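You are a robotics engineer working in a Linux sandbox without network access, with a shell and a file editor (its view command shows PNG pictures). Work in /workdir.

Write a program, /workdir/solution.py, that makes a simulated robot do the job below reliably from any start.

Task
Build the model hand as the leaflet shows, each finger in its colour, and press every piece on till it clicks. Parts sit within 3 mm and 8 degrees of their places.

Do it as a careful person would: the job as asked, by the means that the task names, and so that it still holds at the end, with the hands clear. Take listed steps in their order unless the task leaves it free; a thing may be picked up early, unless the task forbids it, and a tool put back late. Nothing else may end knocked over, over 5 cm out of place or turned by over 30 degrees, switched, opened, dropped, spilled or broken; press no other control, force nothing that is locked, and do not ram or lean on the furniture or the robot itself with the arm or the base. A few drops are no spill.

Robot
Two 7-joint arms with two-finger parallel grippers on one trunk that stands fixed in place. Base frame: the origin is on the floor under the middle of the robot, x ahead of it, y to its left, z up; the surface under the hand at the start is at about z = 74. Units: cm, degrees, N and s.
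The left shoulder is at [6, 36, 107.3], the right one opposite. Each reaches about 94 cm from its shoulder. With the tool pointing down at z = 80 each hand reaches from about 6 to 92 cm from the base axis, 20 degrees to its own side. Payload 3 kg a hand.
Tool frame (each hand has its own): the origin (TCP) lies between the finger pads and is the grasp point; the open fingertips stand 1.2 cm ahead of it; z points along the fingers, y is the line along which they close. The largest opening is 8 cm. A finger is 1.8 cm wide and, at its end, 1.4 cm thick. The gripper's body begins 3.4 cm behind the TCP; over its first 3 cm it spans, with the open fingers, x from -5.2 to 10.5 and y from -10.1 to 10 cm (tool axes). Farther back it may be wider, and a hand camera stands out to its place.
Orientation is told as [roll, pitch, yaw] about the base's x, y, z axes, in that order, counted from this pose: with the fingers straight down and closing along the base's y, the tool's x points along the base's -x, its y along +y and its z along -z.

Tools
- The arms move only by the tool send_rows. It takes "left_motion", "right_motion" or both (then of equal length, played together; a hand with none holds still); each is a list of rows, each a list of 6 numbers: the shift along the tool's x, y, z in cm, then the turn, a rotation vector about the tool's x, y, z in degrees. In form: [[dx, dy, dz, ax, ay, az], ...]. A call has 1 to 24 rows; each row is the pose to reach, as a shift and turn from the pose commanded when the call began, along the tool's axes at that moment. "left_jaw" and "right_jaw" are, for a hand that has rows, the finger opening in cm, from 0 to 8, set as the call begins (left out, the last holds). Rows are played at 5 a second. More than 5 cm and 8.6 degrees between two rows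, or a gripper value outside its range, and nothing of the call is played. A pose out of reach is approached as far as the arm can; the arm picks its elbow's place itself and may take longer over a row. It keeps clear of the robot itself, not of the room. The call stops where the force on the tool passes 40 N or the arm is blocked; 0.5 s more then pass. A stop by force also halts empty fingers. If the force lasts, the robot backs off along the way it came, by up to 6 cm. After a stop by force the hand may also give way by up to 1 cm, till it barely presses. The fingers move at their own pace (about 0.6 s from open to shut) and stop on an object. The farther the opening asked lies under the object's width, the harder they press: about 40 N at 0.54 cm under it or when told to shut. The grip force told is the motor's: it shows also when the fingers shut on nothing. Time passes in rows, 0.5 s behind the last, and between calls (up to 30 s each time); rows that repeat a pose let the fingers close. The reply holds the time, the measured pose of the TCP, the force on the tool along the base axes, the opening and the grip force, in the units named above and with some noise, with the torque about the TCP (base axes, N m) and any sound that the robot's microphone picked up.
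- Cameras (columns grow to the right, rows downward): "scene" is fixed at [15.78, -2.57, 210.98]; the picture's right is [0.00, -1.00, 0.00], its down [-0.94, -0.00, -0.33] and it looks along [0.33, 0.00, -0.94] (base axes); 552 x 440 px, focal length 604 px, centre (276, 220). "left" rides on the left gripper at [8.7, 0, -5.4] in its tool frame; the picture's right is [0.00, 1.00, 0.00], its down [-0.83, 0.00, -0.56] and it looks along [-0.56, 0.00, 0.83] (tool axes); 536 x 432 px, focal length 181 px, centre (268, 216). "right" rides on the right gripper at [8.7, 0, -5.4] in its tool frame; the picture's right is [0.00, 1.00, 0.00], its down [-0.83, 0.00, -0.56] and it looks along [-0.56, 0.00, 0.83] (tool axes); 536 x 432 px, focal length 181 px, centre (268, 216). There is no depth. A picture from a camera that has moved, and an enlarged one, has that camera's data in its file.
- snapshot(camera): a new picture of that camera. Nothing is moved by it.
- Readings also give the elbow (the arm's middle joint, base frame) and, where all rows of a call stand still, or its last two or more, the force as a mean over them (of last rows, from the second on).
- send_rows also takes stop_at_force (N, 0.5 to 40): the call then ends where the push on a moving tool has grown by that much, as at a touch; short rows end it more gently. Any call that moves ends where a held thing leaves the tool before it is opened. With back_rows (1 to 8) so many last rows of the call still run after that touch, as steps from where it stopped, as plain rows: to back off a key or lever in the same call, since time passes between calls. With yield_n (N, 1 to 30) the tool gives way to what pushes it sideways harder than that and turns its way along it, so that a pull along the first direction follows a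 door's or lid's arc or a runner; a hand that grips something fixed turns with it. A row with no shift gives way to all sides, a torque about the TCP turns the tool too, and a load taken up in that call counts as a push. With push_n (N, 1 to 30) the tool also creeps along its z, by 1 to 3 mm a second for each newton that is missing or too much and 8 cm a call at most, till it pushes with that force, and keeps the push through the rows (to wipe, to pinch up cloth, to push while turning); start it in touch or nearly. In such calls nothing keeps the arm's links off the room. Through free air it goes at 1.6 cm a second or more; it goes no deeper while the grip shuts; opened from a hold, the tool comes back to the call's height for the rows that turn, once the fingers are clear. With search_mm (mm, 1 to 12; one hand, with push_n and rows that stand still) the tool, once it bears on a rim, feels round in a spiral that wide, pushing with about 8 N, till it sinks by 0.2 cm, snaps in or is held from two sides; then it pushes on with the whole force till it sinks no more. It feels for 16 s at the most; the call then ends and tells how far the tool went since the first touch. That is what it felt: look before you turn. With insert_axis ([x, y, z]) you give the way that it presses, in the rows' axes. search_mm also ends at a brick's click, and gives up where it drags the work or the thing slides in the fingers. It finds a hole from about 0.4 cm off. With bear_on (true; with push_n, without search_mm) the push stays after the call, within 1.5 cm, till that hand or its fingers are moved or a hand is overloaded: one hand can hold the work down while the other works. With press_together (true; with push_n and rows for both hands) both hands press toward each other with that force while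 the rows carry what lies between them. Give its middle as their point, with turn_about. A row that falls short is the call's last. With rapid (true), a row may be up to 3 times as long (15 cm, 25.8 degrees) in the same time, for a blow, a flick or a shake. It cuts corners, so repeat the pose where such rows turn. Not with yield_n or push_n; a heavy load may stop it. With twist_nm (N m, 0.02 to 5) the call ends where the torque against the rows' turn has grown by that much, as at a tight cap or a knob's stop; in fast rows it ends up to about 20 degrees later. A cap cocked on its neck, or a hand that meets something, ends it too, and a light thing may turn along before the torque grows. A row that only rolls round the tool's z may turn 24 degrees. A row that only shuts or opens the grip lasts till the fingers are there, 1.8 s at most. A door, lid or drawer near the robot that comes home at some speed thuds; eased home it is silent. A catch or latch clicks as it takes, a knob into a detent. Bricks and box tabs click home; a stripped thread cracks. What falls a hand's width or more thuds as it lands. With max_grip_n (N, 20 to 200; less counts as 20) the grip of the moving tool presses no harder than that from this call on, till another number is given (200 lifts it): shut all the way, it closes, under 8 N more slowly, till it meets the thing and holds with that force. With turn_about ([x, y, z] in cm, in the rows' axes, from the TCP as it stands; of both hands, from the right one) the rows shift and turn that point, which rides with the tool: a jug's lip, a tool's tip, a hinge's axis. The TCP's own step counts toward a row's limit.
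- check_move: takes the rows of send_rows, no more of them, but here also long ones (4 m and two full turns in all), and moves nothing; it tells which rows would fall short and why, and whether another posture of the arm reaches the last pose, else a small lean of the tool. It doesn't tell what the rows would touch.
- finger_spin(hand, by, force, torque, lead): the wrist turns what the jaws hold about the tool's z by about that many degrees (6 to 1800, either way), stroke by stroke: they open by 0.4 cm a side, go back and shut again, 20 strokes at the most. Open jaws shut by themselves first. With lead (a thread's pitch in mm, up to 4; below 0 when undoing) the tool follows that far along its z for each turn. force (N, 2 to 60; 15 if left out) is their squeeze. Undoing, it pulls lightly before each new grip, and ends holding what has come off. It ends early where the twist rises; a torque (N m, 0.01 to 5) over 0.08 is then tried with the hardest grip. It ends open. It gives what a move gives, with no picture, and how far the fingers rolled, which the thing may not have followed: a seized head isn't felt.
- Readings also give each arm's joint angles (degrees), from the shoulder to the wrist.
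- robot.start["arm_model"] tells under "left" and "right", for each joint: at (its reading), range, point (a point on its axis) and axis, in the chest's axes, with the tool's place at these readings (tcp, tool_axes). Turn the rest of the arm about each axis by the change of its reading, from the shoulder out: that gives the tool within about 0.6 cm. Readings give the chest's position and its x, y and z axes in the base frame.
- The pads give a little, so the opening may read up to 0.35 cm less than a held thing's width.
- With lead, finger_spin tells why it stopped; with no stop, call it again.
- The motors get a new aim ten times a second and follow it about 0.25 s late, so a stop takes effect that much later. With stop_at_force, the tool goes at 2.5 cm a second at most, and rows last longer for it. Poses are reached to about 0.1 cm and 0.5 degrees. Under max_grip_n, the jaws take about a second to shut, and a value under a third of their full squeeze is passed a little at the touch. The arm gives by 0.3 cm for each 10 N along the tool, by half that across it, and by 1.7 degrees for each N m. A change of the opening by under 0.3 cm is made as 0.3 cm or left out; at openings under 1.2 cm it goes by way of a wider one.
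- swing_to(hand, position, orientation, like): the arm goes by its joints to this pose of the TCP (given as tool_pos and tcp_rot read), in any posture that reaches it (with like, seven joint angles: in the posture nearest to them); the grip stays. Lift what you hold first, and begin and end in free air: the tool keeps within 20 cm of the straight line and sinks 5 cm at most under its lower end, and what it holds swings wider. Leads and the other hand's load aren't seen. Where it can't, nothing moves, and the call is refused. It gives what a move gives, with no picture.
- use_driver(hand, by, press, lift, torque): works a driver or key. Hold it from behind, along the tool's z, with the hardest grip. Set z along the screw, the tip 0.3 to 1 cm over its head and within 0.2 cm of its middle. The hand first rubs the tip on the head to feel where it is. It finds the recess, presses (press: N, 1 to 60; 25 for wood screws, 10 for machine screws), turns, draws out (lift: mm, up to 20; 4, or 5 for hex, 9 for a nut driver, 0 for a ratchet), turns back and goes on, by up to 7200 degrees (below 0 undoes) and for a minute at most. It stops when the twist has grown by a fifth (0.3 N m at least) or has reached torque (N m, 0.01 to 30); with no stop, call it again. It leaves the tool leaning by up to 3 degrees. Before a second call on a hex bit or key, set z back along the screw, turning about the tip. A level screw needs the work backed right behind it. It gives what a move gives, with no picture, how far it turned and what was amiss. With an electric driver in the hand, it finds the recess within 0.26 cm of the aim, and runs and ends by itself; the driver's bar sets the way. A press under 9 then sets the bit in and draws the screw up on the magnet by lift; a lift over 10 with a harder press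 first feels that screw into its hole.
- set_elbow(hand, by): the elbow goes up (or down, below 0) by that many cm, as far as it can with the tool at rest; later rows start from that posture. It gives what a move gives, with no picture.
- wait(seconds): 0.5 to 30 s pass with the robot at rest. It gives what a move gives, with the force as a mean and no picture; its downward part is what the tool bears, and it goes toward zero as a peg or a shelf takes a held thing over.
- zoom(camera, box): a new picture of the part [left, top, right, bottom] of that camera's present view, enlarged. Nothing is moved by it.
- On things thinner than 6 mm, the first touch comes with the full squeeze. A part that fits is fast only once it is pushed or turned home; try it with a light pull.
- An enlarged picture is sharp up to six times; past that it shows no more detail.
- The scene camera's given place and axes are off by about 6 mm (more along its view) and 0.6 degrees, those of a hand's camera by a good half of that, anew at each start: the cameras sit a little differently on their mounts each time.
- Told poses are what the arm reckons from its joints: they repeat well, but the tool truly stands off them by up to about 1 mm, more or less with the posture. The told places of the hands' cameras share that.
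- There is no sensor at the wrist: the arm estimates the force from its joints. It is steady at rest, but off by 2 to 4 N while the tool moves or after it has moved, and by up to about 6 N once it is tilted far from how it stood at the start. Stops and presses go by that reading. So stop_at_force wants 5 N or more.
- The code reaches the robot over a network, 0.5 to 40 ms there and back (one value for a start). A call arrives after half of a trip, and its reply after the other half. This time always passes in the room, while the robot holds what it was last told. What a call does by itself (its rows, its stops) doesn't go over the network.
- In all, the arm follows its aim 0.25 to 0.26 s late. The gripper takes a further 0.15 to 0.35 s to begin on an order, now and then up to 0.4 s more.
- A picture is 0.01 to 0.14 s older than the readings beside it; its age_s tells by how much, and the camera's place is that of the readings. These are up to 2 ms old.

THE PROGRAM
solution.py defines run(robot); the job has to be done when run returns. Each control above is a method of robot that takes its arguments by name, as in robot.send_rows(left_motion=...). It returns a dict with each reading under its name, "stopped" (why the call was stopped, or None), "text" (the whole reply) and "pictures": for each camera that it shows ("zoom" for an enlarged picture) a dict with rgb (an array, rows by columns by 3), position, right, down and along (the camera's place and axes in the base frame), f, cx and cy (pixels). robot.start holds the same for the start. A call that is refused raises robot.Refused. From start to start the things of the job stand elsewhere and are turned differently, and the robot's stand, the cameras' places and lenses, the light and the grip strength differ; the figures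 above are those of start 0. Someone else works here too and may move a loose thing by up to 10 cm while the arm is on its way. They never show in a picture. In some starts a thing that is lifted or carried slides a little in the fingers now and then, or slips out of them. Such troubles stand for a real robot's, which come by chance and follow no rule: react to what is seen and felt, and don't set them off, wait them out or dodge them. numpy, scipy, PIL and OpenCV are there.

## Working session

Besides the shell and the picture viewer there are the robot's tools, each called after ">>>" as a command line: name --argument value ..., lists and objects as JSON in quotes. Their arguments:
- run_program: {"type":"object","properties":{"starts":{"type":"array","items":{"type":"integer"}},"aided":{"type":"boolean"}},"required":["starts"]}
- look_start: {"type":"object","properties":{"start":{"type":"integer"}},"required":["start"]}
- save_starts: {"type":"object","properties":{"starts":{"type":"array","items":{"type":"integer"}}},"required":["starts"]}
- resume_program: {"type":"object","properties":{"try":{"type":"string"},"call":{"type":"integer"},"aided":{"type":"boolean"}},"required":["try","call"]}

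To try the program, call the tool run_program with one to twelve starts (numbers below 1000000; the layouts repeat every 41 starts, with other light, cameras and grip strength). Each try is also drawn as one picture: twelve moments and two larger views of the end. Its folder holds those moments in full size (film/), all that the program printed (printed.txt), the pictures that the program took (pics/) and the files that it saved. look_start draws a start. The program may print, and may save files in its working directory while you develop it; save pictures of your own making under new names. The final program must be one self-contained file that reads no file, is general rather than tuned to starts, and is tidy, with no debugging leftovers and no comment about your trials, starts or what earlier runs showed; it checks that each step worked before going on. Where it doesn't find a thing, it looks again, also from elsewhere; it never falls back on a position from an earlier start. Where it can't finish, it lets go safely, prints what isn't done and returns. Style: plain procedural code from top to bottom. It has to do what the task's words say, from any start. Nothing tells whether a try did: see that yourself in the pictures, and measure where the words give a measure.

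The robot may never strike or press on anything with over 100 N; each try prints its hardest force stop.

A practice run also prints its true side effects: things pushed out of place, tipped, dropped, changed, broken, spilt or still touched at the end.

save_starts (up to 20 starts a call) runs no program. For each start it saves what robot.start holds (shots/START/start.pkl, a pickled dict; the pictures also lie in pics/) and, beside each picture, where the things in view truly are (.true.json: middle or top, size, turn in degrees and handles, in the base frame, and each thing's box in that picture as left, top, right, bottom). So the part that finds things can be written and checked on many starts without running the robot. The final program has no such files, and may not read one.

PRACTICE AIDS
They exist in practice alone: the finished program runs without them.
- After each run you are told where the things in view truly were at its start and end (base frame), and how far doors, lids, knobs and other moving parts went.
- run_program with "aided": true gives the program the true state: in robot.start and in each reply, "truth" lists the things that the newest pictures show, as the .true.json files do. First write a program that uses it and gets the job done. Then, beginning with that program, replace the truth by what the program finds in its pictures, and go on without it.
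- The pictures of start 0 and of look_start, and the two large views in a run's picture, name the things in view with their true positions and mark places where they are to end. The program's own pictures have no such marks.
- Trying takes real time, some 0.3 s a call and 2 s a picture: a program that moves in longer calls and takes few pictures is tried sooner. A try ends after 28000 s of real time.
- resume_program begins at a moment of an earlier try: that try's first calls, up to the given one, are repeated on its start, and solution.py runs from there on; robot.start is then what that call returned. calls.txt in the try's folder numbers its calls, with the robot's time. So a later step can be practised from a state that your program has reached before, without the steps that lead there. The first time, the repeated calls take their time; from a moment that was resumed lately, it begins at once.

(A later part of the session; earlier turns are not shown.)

```bash
cd /workdir; wc -l dev/*.py; cat dev/build.py; cat dev/p1*.py dev/p2*.py
```

```text
    17 dev/build.py
    86 dev/debug.py
    76 dev/lib.py
   191 dev/p1_models.py
   216 dev/p2_see.py
   285 dev/p3_find.py
   437 dev/p4_plan.py
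   283 dev/p5_move.py
   237 dev/p6_look.py
   375 dev/p7_job.py
  2203 total
"""build.py final | build.py [LAST=n] [PATIENCE=n] [resume=path/to/cNN.pkl]"""
import glob,sys,re,pickle,zlib,base64
src=''.join(open(f).read() for f in sorted(glob.glob('/workdir/dev/p[0-9]_*.py')))
if sys.argv[1:]==['final']:
    src=''.join(l for l in src.splitlines(True) if not l.rstrip().endswith('# dbg'))
else:
    opt={'LAST':'17','PATIENCE':'99','RESUME':'None'}
    for a in sys.argv[1:]:
        k,v=a.split('=')
        if k=='resume':
            c=pickle.load(open(v,'rb'))
            for h in ('left','right'): c[0][h]['first']['rgb']=c[0][h]['first']['rgb']*0
            opt['RESUME']=repr(base64.b64encode(zlib.compress(pickle.dumps(c))).decode()); print('resume at call',c[2])
        else: opt[k]=v
    dbg=open('/workdir/dev/debug.py').read().replace('exec(OPTIONS)','\n'.join(f'{k} = {v}' for k,v in opt.items()))
    src=src+'\n\n'+dbg
open('/workdir/solution.py','w').write(src); compile(src,'s','exec'); print(len(src.splitlines()),'lines')
"""Builds the model hand: palm on the stand, then thumb, knuckles, middle joints and tips.

Units are cm and degrees. A pose is a 4 x 4 matrix, a shape a list of convex
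parts (arrays of corners), and a cloud an array of points on surfaces.
"""
import itertools

import cv2
import numpy as np
from scipy import ndimage
from scipy.optimize import linear_sum_assignment
from scipy.spatial import ConvexHull, cKDTree
from scipy.spatial.distance import cdist
from scipy.spatial.transform import Rotation

# ---------------------------------------------------------------- the kit

TABLE = 74.0
SIDE = {'left': 1, 'right': -1}
OTHER = {'left': 'right', 'right': 'left'}

# (colour, kind): radius, length of the body, radius of the peg on top; in the leaflet's order.
PIECES = {
    ('red', 'knuckle'): (1.10, 3.0, 0.375), ('red', 'tip'): (1.00, 3.0, 0),
    ('orange', 'knuckle'): (0.98, 3.6, 0.375), ('yellow', 'knuckle'): (0.98, 4.0, 0.375),
    ('green', 'knuckle'): (0.98, 3.7, 0.375), ('blue', 'knuckle'): (0.93, 3.0, 0.375),
    ('orange', 'middle'): (0.90, 2.3, 0.3), ('yellow', 'middle'): (0.90, 2.6, 0.3),
    ('green', 'middle'): (0.90, 2.4, 0.3), ('blue', 'middle'): (0.85, 2.0, 0.3),
    ('orange', 'tip'): (0.83, 2.4, 0), ('yellow', 'tip'): (0.83, 2.5, 0),
    ('green', 'tip'): (0.83, 2.4, 0), ('blue', 'tip'): (0.78, 2.2, 0),
}
FINGERS = ('orange', 'yellow', 'green', 'blue')
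PEG = 0.9
# The palm's frame: origin under the wrist, x from the thumb to the little finger, z up.
PALM_PEGS = {'red': (-6.8, 3.6), 'orange': (-3.45, 8.3), 'yellow': (-1.15, 8.6),
             'green': (1.15, 8.3), 'blue': (3.45, 7.6)}
PALM_FACES = [
    [(-2.4, 0), (2.45, 0), (3.9, 1.8), (4.25, 2.55), (4.6, 7.6), (-4.6, 7.6), (-4.6, 0.75)],
    [(-4.5, 0.7), (-7.7, 2.5), (-7.9, 2.75), (-8.0, 3.6), (-4.5, 3.6)],
    [(-5.4, 3.55), (-4.6, 4.6), (-4.0, 4.6), (-4.0, 3.55)],
    [(-4.6, 7.0), (-4.6, 8.3), (2.3, 8.3), (2.3, 7.0)],
    [(-2.3, 8.0), (-2.3, 8.6), (0, 8.6), (0, 8.0)],
]
PALM_MIDDLE = np.array([-0.7, 0, 4.5])
STUMP_TOP = 6.2


# ---------------------------------------------------------------- poses and shapes

def rating(pair):
    """Fits and plans come as (rating, result), rated by a fit's quality or a plan's effort."""
    return pair[0]


def unit(v):
    return np.asarray(v, float) / np.linalg.norm(v)


def heading(v):
    return np.degrees(np.arctan2(v[1], v[0]))


def wrap(angle):
    return (angle + 180) % 360 - 180


def shift(x=0.0, y=0.0, z=0.0):
    T = np.eye(4)
    T[:3, 3] = x, y, z
    return T


def turn(x=0.0, y=0.0, z=0.0):
    """The pose that turns by this rotation vector."""
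    T = np.eye(4)
    T[:3, :3] = cv2.Rodrigues(np.radians([x, y, z], dtype=float))[0]
    return T


def turn_of(T):
    return Rotation.from_matrix(T[:3, :3]).as_rotvec(degrees=True)


def turning(a, b):
    """The smallest turn that takes the direction a to b."""
    return turn(*Rotation.align_vectors(b, a)[0].as_rotvec(degrees=True))


def apart(a, b):
    """The distance and the angle between two poses."""
    return np.linalg.norm(a[:3, 3] - b[:3, 3]), np.linalg.norm(turn_of(np.linalg.inv(a) @ b))


def apply(T, points):
    return np.asarray(points) @ T[:3, :3].T + T[:3, 3]


def placed(T, shape):
    return [apply(T, part) for part in shape]


def lowest(T, parts):
    return apply(T, np.vstack(parts))[:, 2].min()


def raised(T, by):
    return shift(z=by) @ T


DOWN = turn(y=180)


def tool_pose(point, yaw, pitch=0.0):
    """Fingers closing level; with pitch > 0 they point along yaw, the camera underneath."""
    return shift(*point) @ turn(z=yaw) @ turn(y=-pitch) @ DOWN


def box(x0, x1, y0, y1, z0, z1):
    return np.array([(x, y, z) for x in (x0, x1) for y in (y0, y1) for z in (z0, z1)], float)


def turned(profile, x=0.0, y=0.0):
    """A round convex part with an upright axis, from its (height, radius) profile."""
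    a = np.radians(np.arange(0, 360, 18))
    return np.vstack([np.c_[x + r * np.cos(a), y + r * np.sin(a), z + 0 * a] for z, r in profile])


def peg(x, z, radius, length=PEG):
    return turned([(z - 0.3, radius), (z + length - 0.1, radius), (z + length, radius - 0.1)], x)


def piece_shape(radius, length, peg_radius):
    """A finger piece, its socket at the origin and its axis along z."""
    foot = [(0, 0.87 * radius), (0.2, radius)]
    if not peg_radius:
        dome = [(length - radius + radius * np.sin(a), radius * np.cos(a)) for a in np.radians(range(0, 91, 15))]
        return [turned(foot + dome)]
    waist = length / 2
    return [turned(foot + [(waist + 0.05, 0.9 * radius)]),
            turned([(waist - 0.05, 0.9 * radius), (length - 0.4, radius), (length, 0.85 * radius)]),
            peg(0, length, peg_radius)]


SHAPES = {name: piece_shape(*sizes) for name, sizes in PIECES.items()}
SHAPES['palm'] = ([np.array([(x, y, z) for x, z in face for y in (-1.2, 1.2)]) for face in PALM_FACES]
                  + [peg(x, z, 0.45) for x, z in PALM_PEGS.values()])
# The stand has the palm's axes: the thick peg is on the thumb's side, at -x.
STAND_BASE = [box(-7, 7, -5, 5, 0, 2)]
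STUMP = [np.vstack([turned([(2, 1)]) * (3.0, 2.1, 1), turned([(STUMP_TOP, 1)]) * (2.4, 1.5, 1)]),
         peg(-1, STUMP_TOP, 0.6, 1.4), peg(1, STUMP_TOP, 0.4, 1.4)]
SHAPES['stand'] = STAND_BASE + STUMP
# What else stands on the table: two dowel boards, the palm's rack and the leaflet on its easel.
for name, half, pins in (('long board', 10.5, (-7.5, -2.5, 2.5, 7.5)), ('short board', 8.0, (-5, 0, 5))):
    SHAPES[name] = [box(-half, half, -5.25, 5.25, 0, 0.9)]
    SHAPES[name] += [peg(x, 0.9, 0.3) + (0, y, 0) for x in pins for y in (-2.8, 2.8)]
SHAPES['rack'] = [box(-4.8, 4.8, -3.5, 3.5, 0, 0.8), box(-4.5, 4.5, 1.3, 2.1, 0, 3.2),
                  box(-4.5, 4.5, -2.1, -1.3, 0, 3.2)]
SHAPES['leaflet'] = [np.vstack([box(0, 19, -21, 21, 0, 0), box(12.5, 15.5, -21, 21, 27, 27)])]


def label(name):
    return name if isinstance(name, str) else ' '.join(name)


def places(stand):
    """Where each part belongs with the stand at this pose."""
    found = {'stand': stand, 'palm': stand @ shift(z=STUMP_TOP)}
    tops = {colour: found['palm'] @ shift(x, 0, z) for colour, (x, z) in PALM_PEGS.items()}
    for name, (_, length, _) in PIECES.items():
        found[name] = tops[name[0]]
        tops[name[0]] = found[name] @ shift(z=length)
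    return found


SHAPES['model'] = [part for name, T in places(np.eye(4)).items() for part in placed(T, SHAPES[name])]


def finger_shape(gap, sweep=0.0):
    """Both fingers in the tool frame; sweep adds the room that each crosses as it shuts."""
    inner, outer = gap / 2 - sweep, gap / 2
    finger = np.vstack([box(-0.9, 0.9, inner, outer + 1.4, 1.2, 1.2), box(-1.05, 1.05, inner, outer + 2.6, -3.4, -3.4)])
    return [finger, finger * (1, -1, 1)]


GRIPPER_BODY = [box(-1.9, 1.9, -10.1, 10.1, -9.5, -3.4), box(-5.2, -1.9, -1.6, 1.6, -8.5, -5.0),
                box(7.5, 11.0, -1.8, 1.8, -8.7, -5.1), box(1.9, 9.0, -1.2, 1.2, -10.5, -7.0),
                box(-4.4, 4.4, -4.4, 4.4, -16.0, -10.5)]
# The dark pads at the widest opening, and the camera's nominal mount, in the tool frame.
PAD = np.array([(0.74, 5.0, 1.08), (0.71, 4, 1.11), (-0.56, 4, 1.12), (-0.85, 4, 0.59), (-0.85, 4, -0.55),
                (-0.86, 4.85, -0.55), (0.74, 5.0, -0.49)])
MOUNT = shift(8.651, 0, -5.323) @ turn(y=-34.22) @ turn(z=90)


# ---------------------------------------------------------------- pictures

# Colour sectors about the table's own colour: from, to (degrees) and the least saturation.
HUES = {'red': (-22, 45, 0.45), 'orange': (-69, -22, 0.58), 'yellow': (-110, -69, 0.58),
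        'green': (-200, -110, 0.40), 'blue': (80, 160, 0.48)}
BLUR = 1.0
BURNT = 5.49
COOL = np.array([-0.45, 0.89], np.float32)


def project(view, points):
    """Pixel places and depths of points."""
    p = (points - view['eye']) @ view['axes'].T
    depth = np.maximum(p[..., 2], 0.5)
    return view['centre'] + view['f'] * p[..., :2] / depth[..., None], depth


def on_level(view, pixels, z):
    """Where the rays through these pixels meet the level z."""
    pixels = np.asarray(pixels, float)
    rays = np.concatenate([(pixels - view['centre']) / view['f'], np.ones_like(pixels[..., :1])], -1) @ view['axes']
    return view['eye'] + rays * (z - view['eye'][2]) / np.minimum(rays[..., 2:], -0.02)


def sample(image, pixels, outside=0):
    pixels = np.asarray(pixels, np.float32)
    return cv2.remap(image, pixels[..., 0], pixels[..., 1], cv2.INTER_LINEAR, borderValue=outside)


def silhouette(view, parts):
    mask = np.zeros(view['light'].shape, np.uint8)
    for part in parts:
        corners = np.clip(project(view, part)[0], -3e4, 3e4) * 16
        cv2.fillConvexPoly(mask, cv2.convexHull(corners.astype(np.int32)), 1, shift=4)
    return mask


def tool_of(picture):
    """The pose of the tool whose camera took this picture."""
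    told = shift(*picture['position'])
    told[:3, :3] = np.c_[picture['right'], picture['down'], picture['along']]
    return told @ np.linalg.inv(MOUNT)


def make_view(picture, gap, camera, hiding=()):
    """A hand camera's picture: its corrected place, its colours against the table's,
    and what the gripper and these parts leave open."""
    tool = tool_of(picture)
    lens = tool @ camera['mount']
    colour = np.log(cv2.GaussianBlur(picture['rgb'].astype(np.float32), (0, 0), 0.8) + 6)
    view = {'tool': tool, 'eye': lens[:3, 3], 'axes': lens[:3, :3].T, 'f': picture['f'],
            'centre': np.array([picture['cx'], picture['cy']]) - 0.5, 'light': colour.mean(2),
            'chroma': colour[..., [0, 2]] - colour[..., [1]] - camera['table'], 'scores': {}}
    view['rgb'] = picture['rgb']  # dbg
    gripper = silhouette(view, placed(tool, finger_shape(gap) + GRIPPER_BODY[:1]) + list(hiding))
    view['open'] = (cv2.distanceTransform(1 - gripper, cv2.DIST_L2, 3) > view['f'] / 200).astype(np.float32)
    return view


def hide(views, parts):
    """Marks what these parts cover in the views as telling nothing."""
    for view in views:
        clear = cv2.distanceTransform(1 - silhouette(view, parts), cv2.DIST_L2, 3) > view['f'] / 40
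        view['open'] = view['open'] * clear
        view['scores'] = {}


def against_table(view, coolness):
    """Per pixel: its whiteness, and its coolness and brightness over the table round it, which sun and shade tint."""
    both = np.dstack([coolness, view['light']])
    few = both[::8, ::8]
    plain = ((np.linalg.norm(view['chroma'], axis=2) < 0.24) & (view['open'] > 0))[::8, ::8]
    usual = np.median(few[plain], 0) if plain.sum() > 50 else np.array([0, np.median(few[..., 1])], np.float32)
    white = (both - usual) @ np.array([1, 0.25], np.float32)
    plain &= abs(white[::8, ::8]) < 0.1
    half = max(6, int(13 / 8 * view['f'] / max(15, view['eye'][2] - TABLE)))
    ground = np.zeros((9, 11, 2), np.float32)
    for i, j in np.ndindex(9, 11):
        window = np.s_[max(0, 6 * i + 3 - half):6 * i + 3 + half, max(0, 6 * j + 3 - half):6 * j + 3 + half]
        ground[i, j] = np.median(few[window][plain[window]], 0) if plain[window].sum() > 10 else usual
    return white, *np.moveaxis(both - cv2.resize(ground, both.shape[1::-1]), 2, 0)


def colour_scores(view, colour):
    """Per pixel: how much it has this colour (above 0 if it has), and whether it tells anything (0 or 1)."""
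    scores = view['scores']
    if colour in HUES and colour not in scores:
        red, blue = view['chroma'][..., 0], view['chroma'][..., 1]
        first, last, least = HUES[colour]
        inside = (np.degrees(np.arctan2(blue, red)) - first) % 360 < last - first
        scores[colour] = np.where(inside, np.clip((np.hypot(red, blue) - least) / 0.2, -1, 1), -1), view['open']
    elif colour == 'any':
        scores.setdefault(colour, (np.dstack([view['light'], 1.5 * view['chroma']]) / np.float32(0.15), view['open']))
    elif colour not in scores:
        coloured = np.max([colour_scores(view, hue)[0] for hue in HUES], 0) > 0
        # Where the picture burns out, the table loses the warmth that tells it from grey, and wood some of its own.
        coolness, burnt = view['chroma'] @ COOL, np.maximum(view['light'] - BURNT, 0)
        white, cool, light = against_table(view, coolness - burnt)
        wood = (-cool - 0.12 * np.clip(light, -0.4, 0.6) - 0.15) / 0.08
        white = (white - 0.07) / 0.04
        _, cool, light = against_table(view, coolness - 2.7 * burnt)
        grey = (cool - 0.1 * np.clip(light, -1.2, 0.5) - 0.1) / 0.05
        for key, score, covered in (('grey', grey, coloured), ('white', white, coloured),
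                                    ('wood', wood, coloured | (grey > 1))):
            known = view['open'] * (1 - cv2.dilate(covered.astype(np.uint8), np.ones((5, 5))))
            scores[key] = np.clip(score, -2, 6 if key == 'grey' else 1), known
    return scores[colour]


def outline(view, parts, count=160):
    """Points along the silhouette of these parts, with their outward directions in the picture."""
    starts, ends = [], []
    for part in parts:
        hull = part[cv2.convexHull(project(view, part)[0].astype(np.float32), returnPoints=False)[:, 0]]
        starts.append(hull)
        ends.append(np.roll(hull, -1, 0))
    starts, ends = np.vstack(starts), np.vstack(ends)
    runs = project(view, ends)[0] - project(view, starts)[0]
    lengths = np.linalg.norm(runs, axis=1) + 1e-9
    total = np.cumsum(lengths)
    along = np.arange(0.3, total[-1], max(1.5, total[-1] / count / len(parts) ** 0.5))
    i = np.searchsorted(total, along)
    points = ends[i] + (starts[i] - ends[i]) * ((total[i] - along) / lengths[i])[:, None]
    normals = runs[i][:, ::-1] * (1, -1) / lengths[i][:, None]
    if len(parts) > 1 and len(points):
        free = sample(silhouette(view, parts), [project(view, points)[0] + 2 * normals])[0] == 0
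        points, normals = points[free], normals[free]
    return points, normals


def edge_offsets(view, colour, pixels, normals, reach):
    """How far along each normal the colour ends, or for 'any' changes (pixels); how clearly; and whether it shows."""
    step = max(0.5, reach / 24)
    width = int(round(max(2.5, 0.2 * reach) / step))
    count = int(round(reach / step)) + width
    offsets = step * np.arange(-count, count + 1)
    lines = pixels[:, None] + offsets[:, None] * normals[:, None]
    score, known = (sample(image, lines) for image in colour_scores(view, colour))
    drop = -ndimage.correlate1d(score, np.sign(np.arange(-width, width + 1)) / width, axis=1)
    drop = np.linalg.norm(drop, axis=2) if colour == 'any' else drop
    known = ndimage.minimum_filter1d(known, 2 * width + 1, axis=1) > 0.5
    peaks = known & (drop >= ndimage.maximum_filter1d(drop, 3, axis=1)) & (abs(offsets) <= reach)
    rows = np.arange(len(pixels))
    best = np.clip(np.argmax(peaks * np.minimum(drop, 4) * np.exp(-(offsets / reach) ** 2), 1), 1, 2 * count - 1)
    before, at, after = (drop[rows, best + k] for k in (-1, 0, 1))
    fine = np.clip((after - before) / np.maximum(2 * (2 * at - before - after), 1e-6), -0.5, 0.5)
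    return offsets[best] + step * fine, np.clip(1.5 * at - 0.5, 0, 1) * peaks[rows, best], known[:, count]


def filling(T, shapes, views):
    """How far the shapes are filled with their colour in these views, from -1 to 1."""
    good = shown = 0.0
    for colour, parts in shapes.items():
        for view in views:
            mask = cv2.erode(silhouette(view, placed(T, parts)), np.ones((3, 3))) > 0
            score, known = colour_scores(view, colour)
            good += (np.clip(2 * score[mask], -1, 1) * known[mask]).sum()
            shown += known[mask].sum()
    return good / max(shown, 10.0)


def fit(T, shapes, views, spread, reaches=(0.8, 0.5, 0.3, 0.2, 0.1, 0.1)):
    """Moves the pose T till the outlines of shapes {colour: parts} lie on the edges in the views.

    spread is how far T may be off: cm along and degrees about the base's axes. Each view may
    also be off sideways a little, the more the farther away, and blur may move all its edges in
    or out. Gives the fit's quality (0 to 1) and the pose.
    """
    middle = np.vstack([part for parts in shapes.values() for part in parts]).mean(0)
    play = [0.03 + 0.008 * max(0, np.linalg.norm(view['eye'] - apply(T, middle)) - 10) for view in views]
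    prior = np.r_[spread[:3], np.radians(spread[3:]), np.ravel([(side, side, BLUR) for side in play])] ** -2.0
    gone = np.zeros(len(prior))
    eased = views
    for reach in reaches:
        centre = apply(T, middle)
        normal, pull = np.diag(prior), -prior * gone
        met, shown = 0.0, 1e-9
        for k, view in enumerate(eased):
            for colour, parts in shapes.items():
                points, normals = outline(view, placed(T, parts))
                if len(points) < 4:
                    continue
                pixels, depth = project(view, points)
                pixel = depth.mean() / view['f']
                offsets, sure, known = edge_offsets(view, colour, pixels, normals, max(3.0, reach / pixel))
                errors = (offsets - gone[8 + 3 * k]) * depth / view['f']
                slant = (normals * (pixels - view['centre'])).sum(1) / view['f']
                push = normals @ view['axes'][:2] - slant[:, None] * view['axes'][2]
                J = np.zeros((len(points), len(prior)))
                J[:, :6] = np.c_[push, np.cross(points - centre, push)]
                J[:, 6 + 3 * k:9 + 3 * k] = np.c_[normals, depth / view['f']]
                weight = sure / (1 + (errors / max(0.4 * reach, pixel)) ** 2) * 40 / max(40, len(points))
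                weight /= (0.015 + pixel + 0.1 * reach) ** 2
                normal += J.T @ (J * weight[:, None])
                pull += J.T @ (errors * weight)
                met += np.mean(sure * known * np.exp(-(errors / max(0.5 * reach, 0.05 + pixel)) ** 2)) / pixel
                shown += (0.7 * known.mean() + 0.3) / pixel
        step = np.linalg.solve(normal, pull)
        gone += step
        T = shift(*(centre + step[:3])) @ turn(*np.degrees(step[3:6])) @ shift(*-centre) @ T
        slips = gone[6:].reshape(-1, 3)[:, :2]
        eased = [dict(view, eye=view['eye'] - slip @ view['axes'][:2]) for view, slip in zip(views, slips)]
    return met / shown * (1 if 'any' in shapes else np.clip(0.4 + filling(T, shapes, eased), 0, 1)), T


def true_mount(view):
    """Where the camera sits on the gripper, from its view of the open pads; None if they don't show clearly."""
    pads = {'pad': [PAD, PAD * (1, -1, 1)]}
    light = view['light']
    dark = np.percentile(light[silhouette(view, placed(view['tool'], pads['pad'])) > 0], 20)
    score = np.clip(((dark + np.median(light)) / 2 + 0.1 - light) / 0.2, -1, 1).astype(np.float32)
    view['scores']['pad'] = score, np.ones_like(score)
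    quality, seen = fit(view['tool'], pads, [view], [1, 1, 1, 0.4, 0.4, 0.4], (1.0, 0.8, 0.5, 0.3, 0.2, 0.1, 0.1))
    return np.linalg.inv(seen) @ view['tool'] @ MOUNT if quality > 0.4 else None
```

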